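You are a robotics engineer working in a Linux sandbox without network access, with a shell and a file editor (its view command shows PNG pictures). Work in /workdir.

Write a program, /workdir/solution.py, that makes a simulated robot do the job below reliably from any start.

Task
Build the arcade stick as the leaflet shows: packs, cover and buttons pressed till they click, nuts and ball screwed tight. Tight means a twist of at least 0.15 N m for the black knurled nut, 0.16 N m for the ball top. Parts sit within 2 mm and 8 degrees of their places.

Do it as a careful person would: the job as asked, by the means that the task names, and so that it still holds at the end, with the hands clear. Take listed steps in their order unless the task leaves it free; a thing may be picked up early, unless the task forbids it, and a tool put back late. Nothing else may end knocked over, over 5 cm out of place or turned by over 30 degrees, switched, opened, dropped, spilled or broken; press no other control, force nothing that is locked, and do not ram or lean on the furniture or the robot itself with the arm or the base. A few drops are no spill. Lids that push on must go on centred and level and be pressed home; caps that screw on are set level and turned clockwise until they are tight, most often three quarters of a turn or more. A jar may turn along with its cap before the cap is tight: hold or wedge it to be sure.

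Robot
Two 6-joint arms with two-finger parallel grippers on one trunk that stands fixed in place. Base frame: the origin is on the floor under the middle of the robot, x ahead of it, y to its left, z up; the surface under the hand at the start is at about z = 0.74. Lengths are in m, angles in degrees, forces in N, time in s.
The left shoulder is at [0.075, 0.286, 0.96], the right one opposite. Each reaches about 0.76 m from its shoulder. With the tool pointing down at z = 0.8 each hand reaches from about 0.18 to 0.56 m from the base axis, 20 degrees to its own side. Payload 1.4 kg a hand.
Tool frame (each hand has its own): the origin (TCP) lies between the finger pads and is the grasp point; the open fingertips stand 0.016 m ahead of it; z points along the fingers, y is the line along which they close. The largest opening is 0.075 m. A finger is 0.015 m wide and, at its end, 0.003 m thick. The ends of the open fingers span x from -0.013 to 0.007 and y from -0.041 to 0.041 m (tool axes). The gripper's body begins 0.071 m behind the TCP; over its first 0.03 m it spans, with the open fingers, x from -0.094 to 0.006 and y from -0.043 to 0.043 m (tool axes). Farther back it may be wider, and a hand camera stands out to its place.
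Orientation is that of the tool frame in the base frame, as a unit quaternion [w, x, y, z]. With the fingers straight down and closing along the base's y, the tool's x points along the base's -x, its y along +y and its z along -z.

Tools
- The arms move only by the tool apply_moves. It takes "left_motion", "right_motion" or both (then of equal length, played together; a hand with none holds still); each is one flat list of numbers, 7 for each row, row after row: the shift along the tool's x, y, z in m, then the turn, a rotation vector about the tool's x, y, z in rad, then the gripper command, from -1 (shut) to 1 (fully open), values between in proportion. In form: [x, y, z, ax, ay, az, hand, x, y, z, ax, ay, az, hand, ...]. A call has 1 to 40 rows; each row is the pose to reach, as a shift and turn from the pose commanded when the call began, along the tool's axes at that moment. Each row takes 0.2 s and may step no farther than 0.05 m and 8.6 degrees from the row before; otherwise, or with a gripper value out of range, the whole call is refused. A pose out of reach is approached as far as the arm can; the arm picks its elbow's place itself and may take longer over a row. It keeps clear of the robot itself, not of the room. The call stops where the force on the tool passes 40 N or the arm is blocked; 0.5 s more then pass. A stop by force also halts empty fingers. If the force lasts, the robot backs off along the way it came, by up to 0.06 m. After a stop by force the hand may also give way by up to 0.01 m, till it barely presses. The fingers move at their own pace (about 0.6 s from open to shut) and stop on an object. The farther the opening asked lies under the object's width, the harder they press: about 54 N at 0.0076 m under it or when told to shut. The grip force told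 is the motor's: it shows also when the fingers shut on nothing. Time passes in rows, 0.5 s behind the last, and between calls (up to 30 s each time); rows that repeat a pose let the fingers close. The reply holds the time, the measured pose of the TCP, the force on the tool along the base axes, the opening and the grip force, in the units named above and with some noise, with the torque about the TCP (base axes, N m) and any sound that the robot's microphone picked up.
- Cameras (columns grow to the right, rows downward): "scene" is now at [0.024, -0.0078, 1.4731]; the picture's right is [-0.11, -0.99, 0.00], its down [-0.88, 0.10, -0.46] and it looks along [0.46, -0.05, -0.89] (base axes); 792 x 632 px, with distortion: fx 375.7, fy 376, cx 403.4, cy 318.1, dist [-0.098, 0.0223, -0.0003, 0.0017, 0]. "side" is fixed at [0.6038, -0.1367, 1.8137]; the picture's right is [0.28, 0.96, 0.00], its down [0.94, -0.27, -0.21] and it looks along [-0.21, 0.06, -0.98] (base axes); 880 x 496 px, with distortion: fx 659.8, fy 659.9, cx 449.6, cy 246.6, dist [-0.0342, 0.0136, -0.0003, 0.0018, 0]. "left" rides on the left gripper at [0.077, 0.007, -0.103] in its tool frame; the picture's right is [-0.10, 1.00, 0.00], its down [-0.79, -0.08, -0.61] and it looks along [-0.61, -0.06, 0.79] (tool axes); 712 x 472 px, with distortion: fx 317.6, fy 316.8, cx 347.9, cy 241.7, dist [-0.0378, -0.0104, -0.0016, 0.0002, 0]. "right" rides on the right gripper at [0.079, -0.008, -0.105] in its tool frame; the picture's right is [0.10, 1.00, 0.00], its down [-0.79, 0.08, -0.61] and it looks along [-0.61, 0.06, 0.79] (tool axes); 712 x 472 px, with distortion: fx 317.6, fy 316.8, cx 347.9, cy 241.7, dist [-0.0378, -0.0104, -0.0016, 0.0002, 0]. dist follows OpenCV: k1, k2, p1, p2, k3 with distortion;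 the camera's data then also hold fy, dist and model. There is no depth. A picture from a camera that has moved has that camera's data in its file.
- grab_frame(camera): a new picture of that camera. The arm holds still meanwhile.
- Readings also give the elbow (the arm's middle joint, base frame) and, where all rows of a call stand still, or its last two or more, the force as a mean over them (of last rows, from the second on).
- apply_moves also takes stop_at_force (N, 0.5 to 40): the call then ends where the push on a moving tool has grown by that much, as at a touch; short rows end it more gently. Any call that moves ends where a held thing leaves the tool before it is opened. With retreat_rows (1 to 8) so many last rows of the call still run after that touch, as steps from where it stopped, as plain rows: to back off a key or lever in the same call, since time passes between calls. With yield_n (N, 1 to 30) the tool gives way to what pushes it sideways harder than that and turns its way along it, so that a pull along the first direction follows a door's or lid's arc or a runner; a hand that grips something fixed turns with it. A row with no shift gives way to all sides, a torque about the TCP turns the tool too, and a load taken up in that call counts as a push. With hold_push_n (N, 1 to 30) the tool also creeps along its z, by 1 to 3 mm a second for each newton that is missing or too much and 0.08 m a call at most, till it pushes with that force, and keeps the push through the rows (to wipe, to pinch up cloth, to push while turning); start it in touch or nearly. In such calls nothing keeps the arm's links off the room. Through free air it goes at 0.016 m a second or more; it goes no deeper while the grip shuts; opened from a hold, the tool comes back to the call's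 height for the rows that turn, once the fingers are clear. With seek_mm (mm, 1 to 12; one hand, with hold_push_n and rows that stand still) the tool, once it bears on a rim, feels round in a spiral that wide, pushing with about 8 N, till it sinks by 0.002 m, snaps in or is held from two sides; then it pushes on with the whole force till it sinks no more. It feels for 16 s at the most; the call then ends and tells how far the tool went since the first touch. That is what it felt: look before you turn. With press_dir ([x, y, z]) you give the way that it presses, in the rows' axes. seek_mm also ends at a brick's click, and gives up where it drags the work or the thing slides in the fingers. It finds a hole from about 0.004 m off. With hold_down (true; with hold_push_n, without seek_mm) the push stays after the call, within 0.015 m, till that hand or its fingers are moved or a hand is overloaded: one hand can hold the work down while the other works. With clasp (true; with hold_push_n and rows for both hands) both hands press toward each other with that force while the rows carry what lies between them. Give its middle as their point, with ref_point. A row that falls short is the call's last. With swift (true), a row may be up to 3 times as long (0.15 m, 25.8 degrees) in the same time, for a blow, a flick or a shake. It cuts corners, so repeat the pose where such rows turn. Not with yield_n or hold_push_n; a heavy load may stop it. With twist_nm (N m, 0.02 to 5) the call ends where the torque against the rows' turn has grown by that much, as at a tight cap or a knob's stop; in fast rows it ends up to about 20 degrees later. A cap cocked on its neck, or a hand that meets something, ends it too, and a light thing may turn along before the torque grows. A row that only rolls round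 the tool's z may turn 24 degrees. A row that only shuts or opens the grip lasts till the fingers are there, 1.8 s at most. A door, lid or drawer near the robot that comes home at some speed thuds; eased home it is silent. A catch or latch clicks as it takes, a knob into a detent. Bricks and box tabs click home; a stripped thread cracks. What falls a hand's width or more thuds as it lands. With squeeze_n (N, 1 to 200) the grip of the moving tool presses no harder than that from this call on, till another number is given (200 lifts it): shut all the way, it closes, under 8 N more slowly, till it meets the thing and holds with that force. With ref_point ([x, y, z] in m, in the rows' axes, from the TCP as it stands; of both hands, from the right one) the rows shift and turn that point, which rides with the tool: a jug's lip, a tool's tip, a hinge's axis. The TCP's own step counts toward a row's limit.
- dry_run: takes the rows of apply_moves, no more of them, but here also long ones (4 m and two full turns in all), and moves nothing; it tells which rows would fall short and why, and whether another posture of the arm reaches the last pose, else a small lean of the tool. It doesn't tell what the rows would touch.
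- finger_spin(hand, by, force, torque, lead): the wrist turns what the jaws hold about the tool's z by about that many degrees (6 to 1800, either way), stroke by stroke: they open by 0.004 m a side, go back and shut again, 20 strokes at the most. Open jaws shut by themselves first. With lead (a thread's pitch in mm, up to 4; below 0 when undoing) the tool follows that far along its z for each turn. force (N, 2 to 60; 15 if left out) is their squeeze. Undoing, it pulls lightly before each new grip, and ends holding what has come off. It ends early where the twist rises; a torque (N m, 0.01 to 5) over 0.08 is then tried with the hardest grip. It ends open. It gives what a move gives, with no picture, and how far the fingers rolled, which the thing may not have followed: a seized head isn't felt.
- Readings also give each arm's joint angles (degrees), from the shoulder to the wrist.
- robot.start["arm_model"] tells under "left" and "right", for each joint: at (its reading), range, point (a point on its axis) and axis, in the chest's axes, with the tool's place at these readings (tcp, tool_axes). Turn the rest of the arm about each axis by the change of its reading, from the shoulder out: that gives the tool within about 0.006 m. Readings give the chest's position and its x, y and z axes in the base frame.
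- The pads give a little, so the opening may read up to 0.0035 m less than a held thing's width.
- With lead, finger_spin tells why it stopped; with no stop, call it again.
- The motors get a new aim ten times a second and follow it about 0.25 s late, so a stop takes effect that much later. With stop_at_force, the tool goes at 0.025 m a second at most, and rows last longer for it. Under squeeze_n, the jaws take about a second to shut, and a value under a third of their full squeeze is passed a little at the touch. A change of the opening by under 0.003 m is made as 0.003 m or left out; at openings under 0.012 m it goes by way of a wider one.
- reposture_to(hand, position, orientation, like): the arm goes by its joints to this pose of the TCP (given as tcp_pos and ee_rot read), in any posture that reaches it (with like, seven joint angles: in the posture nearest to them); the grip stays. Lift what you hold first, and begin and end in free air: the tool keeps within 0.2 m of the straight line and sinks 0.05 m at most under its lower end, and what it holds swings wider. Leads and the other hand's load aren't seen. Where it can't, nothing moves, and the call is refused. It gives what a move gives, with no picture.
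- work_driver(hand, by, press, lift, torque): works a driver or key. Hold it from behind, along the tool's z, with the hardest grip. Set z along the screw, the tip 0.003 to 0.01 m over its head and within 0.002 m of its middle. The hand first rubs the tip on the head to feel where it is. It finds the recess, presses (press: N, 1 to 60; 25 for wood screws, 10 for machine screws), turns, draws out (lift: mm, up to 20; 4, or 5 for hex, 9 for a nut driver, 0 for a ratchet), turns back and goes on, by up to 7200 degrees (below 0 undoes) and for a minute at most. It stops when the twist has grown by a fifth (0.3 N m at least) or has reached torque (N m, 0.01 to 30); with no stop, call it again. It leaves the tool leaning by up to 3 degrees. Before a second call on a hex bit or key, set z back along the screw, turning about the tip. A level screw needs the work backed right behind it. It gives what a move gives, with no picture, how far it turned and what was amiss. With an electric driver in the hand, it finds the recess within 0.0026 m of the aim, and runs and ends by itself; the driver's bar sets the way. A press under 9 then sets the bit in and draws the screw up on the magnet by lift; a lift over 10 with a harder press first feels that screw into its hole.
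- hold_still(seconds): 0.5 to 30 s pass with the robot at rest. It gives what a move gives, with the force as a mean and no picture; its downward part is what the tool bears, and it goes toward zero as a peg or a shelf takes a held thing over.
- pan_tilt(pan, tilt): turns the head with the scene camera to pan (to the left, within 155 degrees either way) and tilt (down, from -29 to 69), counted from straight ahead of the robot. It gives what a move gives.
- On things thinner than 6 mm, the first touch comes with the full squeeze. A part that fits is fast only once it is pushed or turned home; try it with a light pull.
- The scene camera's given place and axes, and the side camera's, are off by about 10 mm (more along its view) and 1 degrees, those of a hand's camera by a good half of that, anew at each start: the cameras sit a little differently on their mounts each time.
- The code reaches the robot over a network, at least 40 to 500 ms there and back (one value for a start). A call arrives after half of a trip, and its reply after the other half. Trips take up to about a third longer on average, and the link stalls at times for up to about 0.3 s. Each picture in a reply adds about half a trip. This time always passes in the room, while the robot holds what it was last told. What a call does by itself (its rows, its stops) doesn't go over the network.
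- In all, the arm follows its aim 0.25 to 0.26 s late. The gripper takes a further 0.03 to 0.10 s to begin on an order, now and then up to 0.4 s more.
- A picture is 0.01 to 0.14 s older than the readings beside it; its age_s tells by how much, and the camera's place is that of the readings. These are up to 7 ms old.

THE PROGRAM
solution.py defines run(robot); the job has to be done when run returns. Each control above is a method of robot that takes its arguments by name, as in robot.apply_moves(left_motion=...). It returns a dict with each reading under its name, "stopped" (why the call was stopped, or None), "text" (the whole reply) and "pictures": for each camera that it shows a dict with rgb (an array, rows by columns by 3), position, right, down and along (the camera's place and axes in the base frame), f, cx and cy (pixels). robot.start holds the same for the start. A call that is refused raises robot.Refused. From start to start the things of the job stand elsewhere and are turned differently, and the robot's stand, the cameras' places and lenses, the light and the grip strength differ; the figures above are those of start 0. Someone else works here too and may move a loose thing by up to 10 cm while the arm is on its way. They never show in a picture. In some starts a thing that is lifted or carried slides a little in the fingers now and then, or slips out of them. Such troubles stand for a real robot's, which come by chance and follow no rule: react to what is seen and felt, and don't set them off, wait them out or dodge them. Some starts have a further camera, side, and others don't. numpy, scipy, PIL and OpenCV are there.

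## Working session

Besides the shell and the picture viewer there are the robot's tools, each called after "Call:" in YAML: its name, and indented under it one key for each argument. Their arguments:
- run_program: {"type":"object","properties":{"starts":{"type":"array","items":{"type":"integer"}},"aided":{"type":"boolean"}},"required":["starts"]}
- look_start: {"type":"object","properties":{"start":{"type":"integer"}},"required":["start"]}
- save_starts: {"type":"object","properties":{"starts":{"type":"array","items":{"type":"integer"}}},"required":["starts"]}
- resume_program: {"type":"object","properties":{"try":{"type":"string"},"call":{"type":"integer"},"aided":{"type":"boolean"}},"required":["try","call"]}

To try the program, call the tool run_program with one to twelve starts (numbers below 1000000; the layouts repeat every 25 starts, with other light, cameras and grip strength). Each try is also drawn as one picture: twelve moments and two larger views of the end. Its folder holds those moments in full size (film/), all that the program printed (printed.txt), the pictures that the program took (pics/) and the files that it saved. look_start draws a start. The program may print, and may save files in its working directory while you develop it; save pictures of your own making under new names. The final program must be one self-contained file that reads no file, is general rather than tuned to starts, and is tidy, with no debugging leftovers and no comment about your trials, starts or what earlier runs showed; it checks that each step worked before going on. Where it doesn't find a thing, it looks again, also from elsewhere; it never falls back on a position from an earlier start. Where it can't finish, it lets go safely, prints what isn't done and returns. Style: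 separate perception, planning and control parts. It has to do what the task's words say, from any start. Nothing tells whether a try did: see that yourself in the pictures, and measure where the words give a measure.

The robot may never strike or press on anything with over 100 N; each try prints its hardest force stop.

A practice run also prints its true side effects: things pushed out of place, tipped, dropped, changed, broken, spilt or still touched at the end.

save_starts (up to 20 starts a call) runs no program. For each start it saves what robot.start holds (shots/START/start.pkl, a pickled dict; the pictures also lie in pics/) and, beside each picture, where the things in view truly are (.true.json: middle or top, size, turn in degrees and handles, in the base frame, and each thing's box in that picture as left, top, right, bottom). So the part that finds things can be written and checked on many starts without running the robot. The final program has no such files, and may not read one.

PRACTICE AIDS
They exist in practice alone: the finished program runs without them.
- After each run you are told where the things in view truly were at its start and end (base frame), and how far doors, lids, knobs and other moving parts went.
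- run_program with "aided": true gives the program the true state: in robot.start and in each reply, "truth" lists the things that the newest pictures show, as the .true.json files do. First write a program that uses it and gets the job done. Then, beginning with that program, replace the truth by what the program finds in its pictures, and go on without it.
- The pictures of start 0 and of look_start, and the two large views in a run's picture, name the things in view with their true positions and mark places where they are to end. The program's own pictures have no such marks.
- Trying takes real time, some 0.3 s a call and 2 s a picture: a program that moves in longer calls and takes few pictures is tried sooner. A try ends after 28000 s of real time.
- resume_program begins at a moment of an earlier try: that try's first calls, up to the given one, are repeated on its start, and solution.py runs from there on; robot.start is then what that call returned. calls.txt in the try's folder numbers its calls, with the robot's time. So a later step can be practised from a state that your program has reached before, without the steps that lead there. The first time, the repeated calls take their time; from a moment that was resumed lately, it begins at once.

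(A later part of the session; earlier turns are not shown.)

```bash
cd /workdir; cat src/e_pictures.py src/f_calibration.py src/g_world.py
```

```text
# ======================================================================================================================
# Perception: pictures and edge fitting
# ======================================================================================================================

LINEAR_LIGHT = ((np.arange(256) / 255.0) ** 2.2).astype(np.float32)
DARK_NOISE = 0.004
CLEAR_EDGE = 0.035


def sample(image, pixels, mode=cv2.INTER_LINEAR, border=cv2.BORDER_REPLICATE):
    pixels = np.asarray(pixels, np.float32)
    flat = pixels.reshape(-1, pixels.shape[-2], 2) if pixels.ndim > 2 else pixels[None]
    if not flat.size:
        return np.zeros(pixels.shape[:-1] + image.shape[2:], image.dtype)
    return cv2.remap(image, flat, None, mode, borderMode=border).reshape(pixels.shape[:-1] + image.shape[2:])


class Picture:
    """One picture, the pose of its camera, and which of its pixels show the scene unhindered."""

    def __init__(self, data):
        self.rgb = np.ascontiguousarray(data["rgb"], np.uint8)
        axes = np.array([data["right"], data["down"], data["along"]]).T
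        self.told = pose(Rotation.from_matrix(axes).as_matrix(), data["position"])
        self.camera = self.told
        self.focal = np.array([data["f"], data.get("fy", data["f"])])
        self.centre = np.array([data["cx"], data["cy"]])
        self.lens = np.array(data.get("dist", np.zeros(5)), float)
        self.light = cv2.GaussianBlur(LINEAR_LIGHT[self.rgb], (0, 0), 0.7)
        self.free = np.zeros(self.rgb.shape[:2], np.uint8)
        self.free[4:-4, 4:-4] = 1

    @property
    def eye(self):
        return place_of(self.camera)

    def project(self, points):
        local = (points - self.eye) @ self.camera[:3, :3]
        flat = np.clip(local[..., :2] / np.maximum(local[..., 2:], 1e-3), -20, 20)
        x, y = np.clip(flat[..., 0], -1.6, 1.6), np.clip(flat[..., 1], -1.6, 1.6)
        square = np.minimum(x * x + y * y, 2.6)
        k1, k2, p1, p2 = self.lens[:4]
        skew = np.stack([2 * p1 * x * y + p2 * (square + 2 * x * x), p1 * (square + 2 * y * y) + 2 * p2 * x * y], -1)
        return (flat * (1 + k1 * square + k2 * square ** 2)[..., None] + skew) * self.focal + self.centre

    def rays(self, pixels):
        matrix = np.array([[self.focal[0], 0, self.centre[0]], [0, self.focal[1], self.centre[1]], [0, 0, 1]])
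        flat = cv2.undistortPointsIter(np.array(pixels, float).reshape(-1, 1, 2), matrix, self.lens, None, None,
                                       (cv2.TERM_CRITERIA_COUNT, 20, 0))[:, 0]
        return unit(swing(self.camera, np.c_[flat, np.ones(len(flat))]))

    def on_level(self, pixels, z):
        rays = self.rays(pixels)
        return self.eye + rays * ((z - self.eye[2]) / np.minimum(rays[:, 2], -0.02))[:, None]

    def pixel_size(self, point):
        return norm(point - self.eye) / self.focal[0]

    def is_free(self, pixels, free=None):
        return sample(self.free if free is None else free, pixels, cv2.INTER_NEAREST, cv2.BORDER_CONSTANT) > 0

    def without(self, hulls, margin=2):
        """The free pixels, less those that the given convex pieces cover."""
        free = self.free.copy()
        for hull in hulls:
            hull = hull[(hull - self.eye) @ axis_of(self.camera) > 0.005]
            if len(hull) > 2:
                outline = cv2.convexHull(np.round(self.project(hull)).astype(np.int32))
                cv2.fillConvexPoly(free, outline, 0)
                cv2.polylines(free, [outline], True, 0, 2 * margin)
        return free

    def edge_lines(self, shape, frame):
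        """The shape's edges in view, their points, their pixels and the outward direction across each."""
        edges = shape.seen_from(carry(inverse(frame), self.eye))
        local = edges["point"] + 0.1 * MM * np.stack([0 * edges["point"], edges["tangent"], edges["outward"]])
        points = carry(frame, local)
        pixels, along, outward = self.project(points)
        across = unit(along - pixels)[:, ::-1] * [1, -1]
        across *= np.where(dot(outward - pixels, across) < 0, -1, 1)[:, None]
        return edges, points[0], pixels, across

    def edge_strength(self, edges, pixels, across, steps):
        """The change of colour at each half-pixel step across each edge, and its contrast of the expected sort."""
        steps = np.r_[steps[0] - [1, 0.5], steps, steps[-1] + [0.5, 1]]
        line, along = pixels[:, None] + steps[:, None] * across[:, None], across[:, None, ::-1] * [1, -1]
        profile = (sample(self.light, line - along) + sample(self.light, line) + sample(self.light, line + along)) / 3
        inside, outside = profile[:, :-4], profile[:, 4:]
        return norm(inside - outside), contrast_of(inside, outside, edges["tint"][:, None])

    def find_edges(self, edges, pixels, across, reach):
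        """How far from each predicted pixel the edge lies, and how clear it is, from 0 to 1."""
        steps = np.arange(-reach - 0.5, reach + 0.51, 0.5)
        strength, contrast = self.edge_strength(edges, pixels, across, steps)
        before, middle, after = strength[:, :-2], strength[:, 1:-1], strength[:, 2:]
        contrast = np.where((middle >= before) & (middle > after), np.maximum(contrast[:, 1:-1], 0), 0)
        best = (np.sqrt(contrast) * np.exp(-(steps[1:-1] / reach) ** 2)).argmax(1)
        rows = np.arange(len(best))
        before, middle, after, contrast = (values[rows, best] for values in (before, middle, after, contrast))
        offsets = steps[best + 1] + np.clip(0.25 * (before - after) / np.minimum(before - 2 * middle + after, -1e-9), -0.5, 0.5)
        return offsets, clearness(contrast)


def contrast_of(inside, outside, tints):
    """The contrast in the sense of each tint; without a tint, in either sense of brightness."""
    fall = np.log((inside + DARK_NOISE) / (outside + DARK_NOISE))
    return np.where(tints.any(-1), dot(fall, tints), abs(fall.mean(-1)))


def clearness(contrast):
    contrast = np.maximum(contrast - CLEAR_EDGE, 0)
    return contrast / (contrast + 2 * CLEAR_EDGE)


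@dataclass
class Fit:
    frame: np.ndarray
    information: np.ndarray
    support: float
    count: int
    evidence: float = 0.0


def offset_of(frame, reference):
    """The shift and the turn, both in the outer axes, that take `reference` to `frame`."""
    return np.concatenate([place_of(frame) - place_of(reference), untwist(frame @ inverse(reference))[..., 3:]], -1)


def nudged(frame, step):
    return pose(rotation_of(step[3:]) @ frame[:3, :3], place_of(frame) + step[:3])


def belief(shifts, turns, axes=np.eye(4)):
    """An information matrix from spreads in mm and degrees along the axes of a frame."""
    spreads = np.r_[np.broadcast_to(shifts, 3) * MM, np.broadcast_to(turns, 3) * DEG]
    both = np.kron(np.eye(2), axes[:3, :3])
    return both @ np.diag(spreads ** -2.0) @ both.T


def fit_pose(shape, views, frame, prior, expected=None, reaches=(5, 3, 2, 2)):
    """Pulls a shape onto the edges in `views`, pairs of a picture and its free pixels, against a prior."""
    expected = frame if expected is None else expected
    for reach in reaches:
        slopes, misses, clears, outer = [], [], [], []
        for picture, free in views:
            edges, points, pixels, across = picture.edge_lines(shape, frame)
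            shown = picture.is_free(pixels, free)
            if shown.sum() < 4:
                continue
            edges, points, pixels, across = edges[shown], points[shown], pixels[shown], across[shown]
            offsets, clear = picture.find_edges(edges, pixels, across, reach)
            slope = dot(picture.project(points + 1e-5 * np.eye(3)[:, None]) - pixels, across).T / 1e-5
            slopes.append(np.c_[slope, np.cross(points - place_of(frame), slope)])
            misses.append(offsets)
            clears.append(clear)
            outer.append((edges["sort"] == MARK) & ((edges["piece"] >= 0) | (not shape.pieces)))
        if not slopes:
            return Fit(frame, np.zeros((6, 6)), 0.0, 0)
        slopes, misses, clears, outer = map(np.concatenate, (slopes, misses, clears, outer))
        worth = np.where(outer, 1, 0.6)
        step, strayed = np.zeros(6), offset_of(frame, expected)
        for tolerance in (reach, reach / 2, reach / 4, reach / 4):
            trust = worth * clears / (1 + ((misses - slopes @ step) / tolerance) ** 2) ** 2 / max(1.0, reach / 3) ** 2
            information = slopes.T @ (slopes * trust[:, None])
            step = np.linalg.solve(information + prior, slopes.T @ (trust * misses) - prior @ strayed)
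        frame = nudged(frame, step)
    agreement = clears * np.exp(-0.5 * ((misses - slopes @ step) / 0.7) ** 2)
    evidence = 0.4 + (agreement - np.where(outer, 0.4, 0.2)).sum() / (outer.sum() + 5)
    return Fit(frame, information, worth @ agreement / worth.sum(), len(misses), evidence)


def best_shift(shape, picture, free, frame, reach, stride=2.0):
    """Slides the shape's edges over the picture; gives the best score and the pose that goes with it."""
    edges, _, pixels, across = picture.edge_lines(shape, frame)
    every = max(1, len(edges) // 70)
    edges, pixels, across = edges[::every], pixels[::every], across[::every]
    steps = np.arange(-(reach // stride), reach // stride + 1) * stride
    shifts = grid(steps, steps)
    places = pixels + shifts[:, None]
    spread = max(1.0, 0.7 * stride) * across
    inside, outside = sample(picture.light, places - spread), sample(picture.light, places + spread)
    contrast = contrast_of(inside, outside, edges["tint"]) * np.where(edges["tint"].any(1), 1, 0.5)
    shown = picture.is_free(places, free)
    scores = (np.clip(contrast, -0.1, 0.6) * shown).sum(1) / np.maximum(shown.sum(1), 0.5 * len(edges) + 1)
    best = scores.argmax()
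    return scores[best], slid(picture, frame, shifts[best])


def slid(picture, frame, pixels):
    """The pose swung round the camera so that it shows that many pixels farther on."""
    origin = picture.project(place_of(frame))
    old, new = picture.rays([origin, origin + pixels])
    return moved(frame, (new - old) * norm(place_of(frame) - picture.eye))


# ======================================================================================================================
# Perception: the case, and the arms' calibration against it
# ======================================================================================================================

LOOSE_BELIEF = belief(30, 10)
POSE_NOISE = np.diag(np.r_[[0.4 * MM] * 3, [0.08 * DEG] * 3] ** 2)


def local_contrast(image, free):
    def smooth(width):
        return cv2.GaussianBlur(image * free, (0, 0), width) / (cv2.GaussianBlur(free, (0, 0), width) + 1e-4)
    return np.clip(smooth(1) - smooth(5), -0.5, 0.5) * free


def search_case(picture, free, guess, reach, yaws, lifts=(0.0,)):
    """Matches the pattern of the case's holes in a view from above that is made from the picture."""
    cell, half = 2 * MM, np.array([58, 85])
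    pattern = np.full(2 * half + 1, 0.4, np.float32)
    for index, outline in enumerate([CASE_RIM] + CASE_HOLES[:-2]):
        cv2.fillConvexPoly(pattern, np.round((outline * MM / cell + half)[:, ::-1] * 16).astype(np.int32),
                           float(index == 0), shift=4)
    pattern = local_contrast(pattern, np.ones_like(pattern))
    extra = int(reach / cell)
    xs, ys = (np.arange(-n - extra, n + extra + 1) * cell for n in half)
    plane = grid(xs, ys, [0.0]).reshape(len(xs), len(ys), 3)
    grey, found = np.log(picture.light.mean(-1) + 0.02) / 2, []
    for yaw, lift in itertools.product(yaws, lifts):
        frame = guess @ turn(Z, yaw) @ shift(z=lift)
        pixels = picture.project(carry(frame, plane))
        view = local_contrast(sample(grey, pixels), picture.is_free(pixels, free).astype(np.float32))
        scores = cv2.matchTemplate(view, pattern, cv2.TM_CCORR)
        row, column = np.unravel_index(scores.argmax(), scores.shape)
        found.append((scores.max(), frame @ shift((row - extra) * cell, (column - extra) * cell)))
    return max(found, key=lambda item: item[0])[1]


def fit_case(picture, free, guess, reaches=(8, 5, 3, 2, 2)):
    fit = fit_pose(CASE_FACE, [(picture, free)], guess, LOOSE_BELIEF, reaches=reaches)
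    return fit if fit.support > 0.55 and fit.count > 70 else None


def camera_from_case(picture, fit, case):
    """The camera's pose that puts the fitted case at its known place, and the covariance of that pose."""
    lever = np.eye(6)
    lever[:3, 3:] = np.cross(np.eye(3), picture.eye - place_of(fit.frame)).T
    covariance = lever @ np.linalg.inv(fit.information + LOOSE_BELIEF) @ lever.T
    return case @ inverse(fit.frame) @ picture.camera, covariance


def fit_fingers(picture, tool, opening):
    """Where the fingers truly are in the hand's camera; `tool` is where they are told to be."""
    shape, free = finger_outline(opening), picture.free
    starts = [moved(tool, depth * axis_of(picture.camera)) for depth in np.arange(-20, 21, 4) * MM]
    _, frame = max((best_shift(shape, picture, free, start, 28, 1.5) for start in starts), key=lambda item: item[0])
    return fit_pose(shape, [(picture, free)], frame, belief(8, 0.6), pose(tool[:3, :3], place_of(frame)), (4, 3, 2, 2, 2))


class Calibration:
    """Where one arm's fingers and camera truly are for a reading of its joints.

    The terms are the joints' zero errors, their give under load and their play, and small poses of the shoulder,
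    the fingers and the camera. They are fitted to all that the hand's camera has seen of the case and the fingers.
    """

    POSE_UNITS = np.array([MM] * 3 + [DEG] * 3)
    EXPECTED = np.r_[np.zeros(6), [0.07, 0.04, 0.08, 0.33, 0.42, 0.3], [-0.14, -0.04, -0.01, -0.03, -0.07, -0.04],
                     -0.8 * DEG * np.eye(6)[4], np.zeros(12)]
    SPREADS = np.r_[[1, 1, 1, 3, 3, 3], [0.02, 0.03, 0.04, 0.12, 0.12, 0.1], [0.02] * 6,
                    [18, 15, 5, 0.4, 0.5, 0.8] * POSE_UNITS, [1, 1, 1, 0.2, 0.2, 0.2] * POSE_UNITS,
                    [5, 5, 8, 0.5, 0.5, 0.5] * POSE_UNITS]

    def __init__(self, hand, told_mount):
        self.hand, self.told_mount = hand, told_mount
        self.terms = self.EXPECTED.copy()
        self.sightings, self.finger_sightings = [], []

    def footing(self, terms):
        return about(shoulder_of(self.hand), twist(terms[..., 18:24]))

    def mount(self, terms=None):
        return self.told_mount @ twist((self.terms if terms is None else terms)[..., 30:36])

    def tool(self, joints, travel=0.0, terms=None):
        """`travel` tells which way each joint last went, from -1 to 1."""
        terms = self.terms if terms is None else terms
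        true = joints + terms[..., :6] + terms[..., 6:12] * gravity_torques(self.hand, joints) + terms[..., 12:18] * travel
        return self.footing(terms) @ chain(self.hand, true)[0] @ twist(terms[..., 24:30])

    def joints(self, tool, exact=True):
        true = solve_joints(self.hand, inverse(self.footing(self.terms)) @ tool @ inverse(twist(self.terms[24:30])))
        joints = true - self.terms[:6]
        return joints - self.terms[6:12] * gravity_torques(self.hand, np.nan_to_num(joints)) if exact else joints

    def add_fingers(self, picture, fit):
        root = np.linalg.cholesky(fit.information + belief(50, 20)).T
        self.finger_sightings.append((picture.camera, fit.frame, root))
        self.refit()

    def add_camera(self, joints, travel, camera, covariance):
        root = np.linalg.cholesky(np.linalg.inv(covariance + POSE_NOISE)).T
        self.sightings = self.sightings[:24] + self.sightings[24:][-30:] + [(joints, travel, camera, root)]
        self.refit()

    def misfits(self, terms):
        """Groups of whitened misfits, for each row of `terms`."""
        groups = [offset_of(camera @ inverse(self.mount(terms)), fingers) @ root.T
                  for camera, fingers, root in self.finger_sightings]
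        groups = np.stack(groups, 1) if groups else np.zeros((len(terms), 0, 6))
        if self.sightings:
            joints, travel, cameras, roots = map(np.array, zip(*self.sightings))
            predicted = self.tool(joints, travel, terms[:, None]) @ self.mount(terms[:, None])
            groups = np.concatenate([groups, (roots @ offset_of(predicted, cameras)[..., None])[..., 0]], 1)
        return groups

    def refit(self):
        probes = np.vstack([np.zeros(36), np.eye(36)]) * 1e-3 * self.SPREADS
        for rounds in range(8):
            groups = self.misfits(self.terms + probes)
            weights = np.ones(groups.shape[1]) if rounds == 0 else 1 / np.sqrt(1 + dot(groups[0], groups[0]) / 30)
            groups = (groups * weights[:, None]).reshape(len(probes), -1)
            slopes = (groups[1:] - groups[0]) / 1e-3
            step = -np.linalg.solve(slopes @ slopes.T + np.eye(36),
                                    slopes @ groups[0] + (self.terms - self.EXPECTED) / self.SPREADS)
            self.terms = self.terms + step * self.SPREADS
            if rounds and abs(step).max() < 0.02:
                break


# ======================================================================================================================
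# What is known of the bench
# ======================================================================================================================

@dataclass(eq=False)
class Part:
    """A part is loose, held or mounted. `views` are the close views of it where it lies; `unseen` are the directions
    in which a ball's bore may yet be; `turned` is how far the fingers have turned on it since it was mounted."""
    kind: Kind
    frame: np.ndarray
    state: str = "loose"
    views: list = field(default_factory=list)
    support: float = 0.0
    setbacks: int = 0
    turned: float = 0.0
    is_fast: bool = False
    unseen: np.ndarray = field(default_factory=lambda: spread_directions(500))


@dataclass
class Obstacle:
    """Surfaces are exactly known and may be approached closely; all else is better given room."""
    shape: Shape
    frame: np.ndarray
    margin: float = 1.5 * MM
    is_surface: bool = False

    def __post_init__(self):
        corners = carry(self.frame, self.shape.corners)
        self.low, self.high, self.inward = corners.min(0), corners.max(0), inverse(self.frame)


def inside_by(area, points):
    """How far points lie inside a rectangle; below zero outside it."""
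    return np.minimum(points[..., :2] - area[0], area[1] - points[..., :2]).min(-1)


class World:
    def __init__(self):
        self.case, self.washer_place, self.parts, self.uprights, self.fixtures = None, None, [], [], []
        self.blanks, self.last_places, self.raised_hands = [], {}, {}

    def set_case(self, case):
        self.case, self.washer_place = case, place_of(case @ STAND_POSE) * [1, 1, 0] + WASHER_STAND_TOP * Z
        self.uprights = [Obstacle(CASE_BODY, case, 1 * MM, True), Obstacle(CASE_STUDS, case), Obstacle(PEGS, case),
                         Obstacle(CARD, case, 2 * MM), Obstacle(STAND_PIN, case @ STAND_POSE),
                         Obstacle(LEAFLET, case @ LEAFLET_POSE, 8 * MM)]
        self.fixtures += [Obstacle(shape, case, 1 * MM, True) for shape in (MAT, TABLE)]
        self.fixtures += [Obstacle(STAND_FOOT, case @ STAND_POSE)] + self.uprights

    def on_bench(self, points):
        return carry(inverse(self.case), points)

    def obstacles(self, hand=None, but=None):
        found = [Obstacle(part.kind.shape, part.frame) for part in self.parts if part is not but and part.state != "held"]
        for other in SIDES:
            if hand not in (None, other):
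                found.append(Obstacle(PARKED_ARM, pose(place=shoulder_of(other)), 20 * MM))
                if other in self.raised_hands:
                    found.append(Obstacle(WHOLE_HAND, self.raised_hands[other], 12 * MM))
        return self.fixtures + found

    def floor(self, point):
        """The height of what lies under a point."""
        local = self.on_bench(point)
        if inside_by(CASE_AREA, local) > 0:
            return CASE_TOP
        if norm((point - self.washer_place)[:2]) < 6 * MM:
            return WASHER_STAND_TOP
        return MAT_TOP if inside_by(MAT_AREA, local) > 0 else TABLE_TOP

    def resting(self, kind, attitude, point):
        """The pose of a part that is turned so and rests on what lies under the point."""
        return pose(attitude[:3, :3], np.r_[point[:2], self.floor(point) + kind.shape.depth(attitude)])

    def at_mat_edge(self, kind, point):
        return abs(inside_by(MAT_AREA, self.on_bench(point))) < kind.shape.radius + 8 * MM

    def stands_plainly(self, part):
        return part.kind is not BALL and part.frame[2, 2] > 0.998 and not self.at_mat_edge(part.kind, place_of(part.frame))

    def stretches(self):
        """Places whose surroundings together cover the table, the far ones first."""
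        places = grid((0.19, 0.03, -0.13), np.linspace(0.4, -0.46, 6), [0.0]).reshape(3, 6, 3)
        places[1] = places[1, ::-1]
        return carry(self.case, places.reshape(-1, 3))

    def loose_parts(self):
        return [part for part in self.parts if part.state == "loose"]

    def lose(self, part):
        self.parts.remove(part)
        self.last_places[part.kind] = place_of(part.frame)

    def forget_loose_parts(self):
        self.parts, self.blanks = [part for part in self.parts if part.state != "loose"], []

    def parts_at(self, point):
        return [part for part in self.parts
                if part.state != "held" and part.kind.shape.distance(carry(inverse(part.frame), point)) < 2 * MM]

    def is_blank(self, kind, point):
        """Whether a close look has shown that no such part is there."""
        return any(other is kind and norm(place - point) < 0.015 for other, place in self.blanks)

    def lacking(self, parts):
        """The kinds that the leaflet calls for beyond the given parts."""
        return list((Counter(step.kind for step in LEAFLET_STEPS) - Counter(part.kind for part in parts)).elements())

    def lookalikes(self, kind):
        unmounted = self.lacking(part for part in self.parts if part.state == "mounted")
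        return [kind] + [other for group in LOOKALIKES if kind in group for other in group
                         if other is not kind and other in unmounted]

    def hulls(self, but=None, unchecked=True):
        """The corners of each convex piece of the parts."""
        return [carry(part.frame, piece.corners) for part in self.parts for piece in part.kind.shape.pieces
                if part is not but and (unchecked or part.views or part.state != "loose")]
```

```bash
cd /workdir; cat src/h_parts.py
```

```text
# ======================================================================================================================
# Perception: the parts
# ======================================================================================================================

CELL, RING = 2 * MM, 4 * MM
PLAINLY_THERE, STILL_THERE = 0.85, 0.65
HUES = dict(red=(5, 2.3), orange=(36, 2.2), yellow=(55, 2.2), green=(130, 1.35), blue=(-144, 1.3), purple=(-86, 0.65))
HUE_CIRCLE = np.exp(2j * np.pi * np.arange(3) / 3) * np.sqrt(2 / 3)


def likeness(colour, departure):
    """How well departures from the bare surface's colour (as logarithms) suit a part of this colour, from 0 to 1."""
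    brightness, chroma = departure.mean(-1), departure @ HUE_CIRCLE
    if colour in HUES:
        hue, strength = HUES[colour]
        off_hue = np.angle(chroma * np.exp(-1j * hue * DEG), deg=True)
        return np.clip(2.5 * abs(chroma) / strength - 0.5, 0, 1) * np.exp(-(off_hue / 15) ** 4)
    shade = dict(white=brightness / 0.5, black=-brightness / 1.6 - 0.15, grey=brightness / 0.3)[colour]
    return np.clip(shade, 0, 1) * np.clip(2 - abs(chroma) / 0.25, 0, 1)


def blurred(image, weights, width):
    """A weighted mean over a neighbourhood that is `width` cells wide."""
    weights = weights.astype(np.float32)[..., None]
    stack = np.dstack([image.reshape(weights.shape[:2] + (-1,)) * weights, weights]).astype(np.float32)
    coarse = max(1, int(width / 2))
    small = cv2.GaussianBlur(cv2.resize(stack, None, fx=1 / coarse, fy=1 / coarse, interpolation=cv2.INTER_AREA), (0, 0), width / coarse)
    stack = cv2.resize(small, stack.shape[1::-1])
    return (stack[..., :-1] / (stack[..., -1:] + 1e-4)).reshape(image.shape)


class Overview:
    """A picture as seen from above: how each cell of the bench departs from the colour of the bare surface there."""

    def __init__(self, world, picture):
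        self.world, self.picture = world, picture
        xs, ys = (np.arange(low - 0.03, high + 0.03, CELL) for low, high in TABLE_AREA.T)
        cells = grid(xs, ys, [0.0]).reshape(len(xs), len(ys), 3)
        case, mat, table = (inside_by(area, cells) for area in (CASE_AREA, MAT_AREA, TABLE_AREA))
        self.corner = cells[0, 0].copy()
        cells[case < 0, 2] = MAT_TOP - CASE_TOP
        self.places = carry(world.case, cells)
        self.pixels = picture.project(self.places)
        uprights = [carry(thing.frame, piece.corners) for thing in world.uprights for piece in thing.shape.pieces]
        marks = [carry(world.case, level(outline, 0)) for outline in CASE_HOLES + CASE_RAILS + [CASE_STRIPE]]
        self.shown = np.where(case < 0, picture.is_free(self.pixels, picture.without(uprights, 1)),
                              picture.is_free(self.pixels, picture.without(uprights[1:], 1)))
        self.plain = self.shown & ((case < 0) | picture.is_free(self.pixels, picture.without(marks, 2)))
        self.plain &= (abs(case) > 3 * MM) & (abs(mat + 1 * MM) > 3 * MM) & (table > 3 * MM)
        colours = np.log(sample(picture.light, self.pixels) + DARK_NOISE)
        self.ground = np.zeros_like(colours)
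        for surface in (case > 0, (case <= 0) & (mat > 0), mat <= 0):
            bare = self.plain & surface
            if bare.any():
                usual = np.median(colours[bare], 0)
                ground = usual
                for tolerance in (1.0, 0.6, 0.35):
                    ground = usual + blurred(colours - usual, bare & (norm(colours - ground) < tolerance), 14)
                self.ground[surface] = ground[surface]
        self.departure = colours - self.ground

    def usable(self, kind):
        return (self.shown if kind.colour in HUES else self.plain).astype(np.uint8)

    def spots(self, kind, free, count):
        """The pixels and places at which the bench looks most like this kind of part."""
        usable = self.usable(kind) & self.picture.is_free(self.pixels, free)
        like, width = likeness(kind.colour, self.departure), 0.6 * np.ptp(kind.shape.corners, axis=0)[:2].min() / 2 / CELL
        response = blurred(like * usable, 0.4 + 0.6 * usable, width) - 0.8 * blurred(like, usable, 3 * width)
        peaks = np.argwhere((response >= cv2.dilate(response, np.ones((7, 7)))) & (response > 0.06))
        found = []
        for place in self.places[tuple(peaks[np.argsort(-response[tuple(peaks.T)])].T)]:
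            if len(found) < count and all(norm(place - other) > 1.3 * kind.shape.radius for other in found):
                found.append(place)
        return found


def oddness(frame):
    return np.interp(frame[2, 2], (-0.8, -0.5, 0.98, 1), (0.08, 0.04, 0.04, 0))


class Patch:
    """A finer look at an overview round one spot, for matching silhouettes against the colour of a kind of part."""

    def __init__(self, overview, kind, free, spot, reach):
        self.world, self.picture, self.kind, self.spot = overview.world, overview.picture, kind, spot
        self.cell = 1 * MM if kind.shape.radius < 0.04 else 2 * MM
        self.half = int((1.5 * kind.shape.radius + reach + 2 * RING) / self.cell)
        self.reach, steps = int(reach / self.cell), np.arange(-self.half, self.half + 1) * self.cell
        places = spot + grid(steps, steps, [0.0]).reshape(len(steps), len(steps), 3)
        pixels, cells = self.picture.project(places), ((self.world.on_bench(places) - overview.corner) / CELL)[..., 1::-1]
        departure = np.log(sample(self.picture.light, pixels) + DARK_NOISE) - sample(overview.ground, cells, cv2.INTER_NEAREST)
        self.usable = (self.picture.is_free(pixels, free) & self.picture.is_free(cells, overview.usable(kind))).astype(np.float32)
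        self.like = np.max([likeness(colour, departure) for colour in (kind.colour, kind.label) if colour], 0).astype(np.float32) * self.usable

    def flattened(self, points):
        """Where the lines of sight through points meet the level of the spot."""
        eye = self.picture.eye
        return eye + (points - eye) * ((self.spot[2] - eye[2]) / (points[..., 2:] - eye[2]))

    def lifted(self, place, z):
        eye = self.picture.eye
        return eye + (place - eye) * (z - eye[2]) / (place[2] - eye[2])

    def scores(self, frame, reach):
        """By how much the colour suits the part better inside its silhouette than round it, for each shift."""
        half = self.half - reach
        inside = np.zeros((2 * half + 1,) * 2, np.uint8)
        for piece in self.kind.shape.pieces:
            cells = (self.flattened(carry(frame, piece.corners)) - self.spot)[:, 1::-1] / self.cell + half
            middle = cells.mean(0)
            outline = cv2.convexHull(np.round((cells - 0.4 * unit(cells - middle)) * 16).astype(np.int32))
            cv2.fillConvexPoly(inside, outline, 1, shift=4)
        ring = cv2.dilate(inside, cv2.getStructuringElement(cv2.MORPH_ELLIPSE, (2 * int(RING / self.cell) + 1,) * 2)) - inside
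        means = [cv2.matchTemplate(self.like, mask, cv2.TM_CCORR)
                 / np.maximum(cv2.matchTemplate(self.usable, mask, cv2.TM_CCORR), least * mask.sum() + 1)
                 for mask, least in ((inside.astype(np.float32), 0.75), (ring.astype(np.float32), 0.4))]
        return means[0] - means[1]

    def match(self, attitude):
        """The best score of the part in this attitude, and its pose."""
        height = self.world.resting(self.kind, attitude, self.spot)[2, 3]
        scores = self.scores(pose(attitude[:3, :3], self.lifted(self.spot, height)), self.reach)
        place = self.spot + np.r_[np.subtract(np.unravel_index(scores.argmax(), scores.shape), self.reach), 0] * self.cell
        height = self.world.resting(self.kind, attitude, self.lifted(place, height))[2, 3]
        return scores.max(), pose(attitude[:3, :3], self.lifted(place, height))

    def score(self, frame):
        middle = self.reach
        offset = (self.flattened(place_of(frame)) - self.spot) / self.cell
        row, column = np.clip(np.round(offset[:2]), -middle, middle).astype(int)
        return self.scores(moved(frame, self.lifted(self.spot - np.array([row, column, 0]) * self.cell, frame[2, 3])
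                                 - self.lifted(self.spot, frame[2, 3])), middle)[middle + row, middle + column]

    def matches(self):
        """Scores and poses, best first."""
        attitudes = likely_attitudes(self.world, self.kind, self.lifted(self.spot, self.spot[2] + 5 * MM))
        found = [(score - oddness(frame), frame) for score, frame in map(self.match, attitudes)]
        return sorted(found, key=lambda item: -item[0])


def levelled(kind, frame):
    """The attitude in which the part can rest that is nearest to the given one."""
    up, ups = frame[2, :3], (np.array(kind.rests)[:, None] @ kind.spins)[..., 2, :3].reshape(-1, 3)
    nearest = ups[(ups @ up).argmax()]
    if kind.is_round:
        nearest = np.r_[unit(up[:2] + 1e-9) * norm(nearest[:2]), nearest[2]]
    return pose((swing_onto(swing(frame, nearest), Z) @ frame)[:3, :3], place_of(frame))


def likely_attitudes(world, kind, point):
    """The ways in which a part may lie at a point; at the mat's edge it may lean outward."""
    yaws = turn(Z, np.arange(0, 360, 15))
    groups = [yaws[:round(kind.period / 15) if abs(rest[2, 2]) > 0.99 else 24] @ rest for rest in kind.rests]
    if world.at_mat_edge(kind, point) and kind.shape.radius < 0.04:
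        local = world.on_bench(point)
        insides = np.r_[local[:2] - MAT_AREA[0], MAT_AREA[1] - local[:2]]
        hinge = swing(world.case, np.array([-Y, X, Y, -X])[insides.argmin()])
        groups += [turn(hinge, tilt) @ groups[0] for tilt in ((15, 30, 45) if kind.is_round else (18,))]
    return np.concatenate(groups[:1] if kind is BALL else groups)


def centred(kind, picture, free, frame, reach):
    """The pose, at the same height, at which the part's edges lie best on those of the picture."""
    score, shifted = best_shift(kind.shape, picture, free, frame, reach / picture.pixel_size(place_of(frame)))
    return score, pose(frame[:3, :3], picture.on_level(picture.project(place_of(shifted)), frame[2, 3])[0])


def refine_resting(world, kind, frame, views, reaches=(5, 3, 2, 2)):
    """Fits a loose part. It lies flat unless the pictures say otherwise."""
    flat = world.resting(kind, levelled(kind, frame), place_of(frame))
    if kind is BALL:
        return fit_pose(kind.shape, views, frame, belief((10, 10, 2), 0.01), reaches=reaches)
    fit = fit_pose(kind.shape, views, flat, belief((10, 10, 0.4), (1, 1, 25)), reaches=reaches)
    leaning = fit_pose(kind.shape, views, frame, belief((10, 10, 3), (15, 15, 25)), reaches=reaches)
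    return leaning if leaning.evidence > fit.evidence + 0.06 else fit


def distinct(kind, scored, count):
    """The best-scoring poses that differ in attitude."""
    chosen = []
    for _, frame in sorted(scored, key=lambda item: -item[0]):
        if len(chosen) < count and all(kind.turn_between(frame, other) > 18 for other in chosen):
            chosen.append(frame)
    return chosen


def recognise(overview, part, kinds, views, reach):
    """What lies near the part's supposed place: how plainly the newest view shows it, its kind, and its pose."""
    world, (picture, free), found = overview.world, views[-1], []
    spot = picture.on_level(picture.project(place_of(part.frame)), world.floor(place_of(part.frame)))[0]
    for kind in kinds:
        patch, drafts = Patch(overview, kind, free, spot, reach), []
        matches = patch.matches()
        matches = [(score + (frame[2, 2] > 0.999 and kind.is_round), frame) for score, frame in matches]
        best = sorted(score for score, _ in matches)[-2:][0]
        for frame in distinct(kind, [match for match in matches if match[0] > best - 0.25], 32):
            _, frame = centred(kind, picture, free, frame, 3 * MM if best > 0.45 else reach)
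            fit = fit_pose(kind.shape, views, frame, belief((10, 10, 3), (12, 12, 20)), reaches=(6, 3, 2))
            drafts.append((fit.evidence + patch.score(fit.frame), fit.frame))
        for frame in distinct(kind, drafts, 3) + [part.frame] * (kind is part.kind and len(views) > 1):
            fit = refine_resting(world, kind, frame, views)
            silhouette = patch.score(fit.frame)
            found.append((fit.evidence + silhouette - oddness(fit.frame), silhouette, kind, fit.frame))
    _, silhouette, kind, frame = max(found, key=lambda item: item[0])
    return silhouette + fit_pose(kind.shape, views[-1:], frame, belief(1, 1), reaches=(3, 2)).evidence, kind, frame


def identify(overview, part):
    """Brings a loose part up to date from a close view; tells whether it is there."""
    world, picture = overview.world, overview.picture
    views = part.views[-2:] + [(picture, picture.without(world.hulls(but=part, unchecked=False)))]
    score, kind, frame = recognise(overview, part, world.lookalikes(part.kind), views, (8 if part.views else 20) * MM)
    say("identify", part.kind.name, "->", kind.name, "views", len(views), "score %.2f" % score, "tilt %.0f" % angle_between(axis_of(frame), Z), "slant %.0f" % angle_between(picture.eye - place_of(frame), Z), offset_of(frame, part.frame)[:3] / MM, place_of(frame) / MM)  # dev
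    note("fit", number=picture.number, kind=kind.name, frame=frame, score=score, views=len(views), before=part.frame, was=part.kind.name)  # dev
    if score < (STILL_THERE if part.views else PLAINLY_THERE):
        if not part.views:
            return False
        part.views = []
        return identify(overview, part)
    if kind is BALL and part.kind is BALL:
        frame = pose(part.frame[:3, :3], place_of(frame))
    part.kind, part.frame, part.views, part.support = kind, frame, views, score
    for other in world.parts_at(place_of(frame)):
        if other.state == "loose" and not other.views:
            world.parts.remove(other)
    if kind is BALL:
        find_bore(part, *views[-1], 2 * MM)
    return True


def shows_well(picture, part, target):
    """Whether a close view of one part is also good for another."""
    place = place_of(part.frame)
    return (gap(part.frame, target.frame)[0] < 0.12 and angle_between(picture.eye - place, Z) < 50
            and picture.is_free(picture.project(place + 0.02 * np.c_[circle(8), np.zeros(8)])).all())


def find_parts(world, picture, wanted, least_score):
    """Looks for the wanted kinds of part, plainest first, wherever no part is known to be; adds them to the world."""
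    overview = Overview(world, picture)
    for kinds in SEARCH_ORDER:
        missing = [kind for kind in wanted if kind in kinds]
        if not missing:
            continue
        free = picture.without(world.hulls(), 1)
        spots = overview.spots(missing[0], free, len(missing) + 4)
        best = {kind: [Patch(overview, kind, free, spot, 5 * MM + kind.shape.radius ** 2 / 0.11).matches()[0] for spot in spots]
                for kind in set(missing)}
        note("candidates", best={kind.name: value for kind, value in best.items()})  # dev
        scores = np.array([[-1 if world.is_blank(kind, place_of(frame)) else score for score, frame in best[kind]]
                           for kind in missing])
        for row, column in zip(*linear_sum_assignment(-scores)):
            frame = best[missing[row]][column][1]
            if scores[row, column] > least_score and not world.parts_at(place_of(frame)):
                world.parts.append(Part(missing[row], frame, support=scores[row, column]))


def find_bore(part, picture, free, reach):
    """Turns the ball's frame to where its bore shows, or else to where it may yet be; tells whether it shows."""
    _, frame = best_shift(BALL.shape, picture, free, part.frame, reach / picture.pixel_size(place_of(part.frame)))
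    frame = fit_pose(BALL.shape, [(picture, free)], frame, belief(5, 0.01)).frame
    directions = spread_directions(4000)
    first = unit(np.cross(directions, [0.48, 0.6, 0.64]))
    rings = directions[:, None] + np.multiply.outer([0.1, 0.28], circle(8) @ np.stack([first, np.cross(directions, first)], 1))
    pixels = picture.project(carry(frame, BALL_RADIUS * MM * unit(rings)))
    inside, outside = np.log(sample(picture.light, pixels) + DARK_NOISE)
    shown = angle_between(swing(frame, directions), picture.eye - place_of(frame)) < 60
    shown &= picture.is_free(pixels[1], free).all(-1) & (np.median(outside[..., 0] - outside[..., 1], -1) > 0.8)
    darkness = shown * (np.quantile(outside[..., 0], 0.25, axis=-1) - inside[..., 0].mean(-1))
    seen, bore_at = darkness.max() > 0.45, -Z
    if seen:
        bore_at = unit(np.maximum(darkness - 0.6 * darkness.max(), 0) @ directions)
        part.unseen = directions[angle_between(directions, bore_at) < 10]
    else:
        for candidates in (part.unseen, spread_directions(500)):
            part.unseen = candidates[~shown[(candidates @ directions.T).argmax(1)]]
            if len(part.unseen) > 5:
                break
        if shown[0]:
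            crowds = (part.unseen @ part.unseen.T > np.cos(25 * DEG)).sum(1)
            bore_at = part.unseen[(crowds * (3 - part.unseen[:, 2])).argmax()]
    rotation = swing_onto(-Z, bore_at)
    say("bore", seen, "%.2f" % darkness.max(), "shown", shown.sum(), "turned %.0f" % angle_between(-Z, bore_at), "tilt %.0f" % angle_between(swing(part.frame, bore_at), -Z), offset_of(frame, part.frame)[:3] / MM)  # dev
    note("bore", number=picture.number, frame=frame @ rotation, seen=seen, darkness=darkness.max())  # dev
    part.frame, part.unseen = part.frame @ rotation, part.unseen @ rotation[:3, :3]
    return seen


def fit_held(picture, kind, in_hand):
    """The pose in the tool's frame of a part between the fingers, where it may have slid or swung a little."""
    tool, found = picture.tool, []
    prior = belief((2, 0.4, 2), (1, 0.01 if kind is BALL else 3, 1), tool)
    for slide, swung in [(0, 0), (5, 0), *itertools.product((0, 4), () if kind is BALL else (-20, -10, 10, 20))]:
        frame = tool @ shift(z=slide * MM) @ about(0.7 * FINGERTIP * Z, turn(Y, swung)) @ in_hand
        fit = fit_pose(kind.shape, [(picture, picture.free)], frame, prior, reaches=(6, 4, 3, 2, 2))
        found.append((fit.evidence - 0.08 * bool(slide or swung), fit))
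    evidence, fit = max(found, key=lambda item: item[0])
    say("held", kind.name, "evidence %.2f (%.2f)" % (evidence, found[0][0]), "support %.2f" % fit.support, fit.count, offset_of(inverse(tool) @ fit.frame, in_hand) / PU)  # dev
    note("held", number=picture.number, kind=kind.name, frame=fit.frame, before=tool @ in_hand, evidence=evidence)  # dev
    return inverse(tool) @ fit.frame


def height_on_seat(picture, part):
    """How far a mounted part shows above its seat; NaN if it doesn't show there."""
    fits = [fit_pose(part.kind.shape, [(picture, picture.free)], moved(part.frame, lift * Z), belief((0.7, 0.7, 3), 1.5))
            for lift in (0, 5 * MM)]
    fit = max(fits, key=lambda fit: fit.evidence)
    say("seated", part.kind.name, "evidence %.2f" % fit.evidence, "support %.2f" % fit.support, fit.count, offset_of(fit.frame, part.frame) / PU)  # dev
    note("seated", number=picture.number, kind=part.kind.name, frame=fit.frame, before=part.frame, evidence=fit.evidence)  # dev
    return offset_of(fit.frame, part.frame)[2] if fit.evidence > 0.3 else np.nan
```

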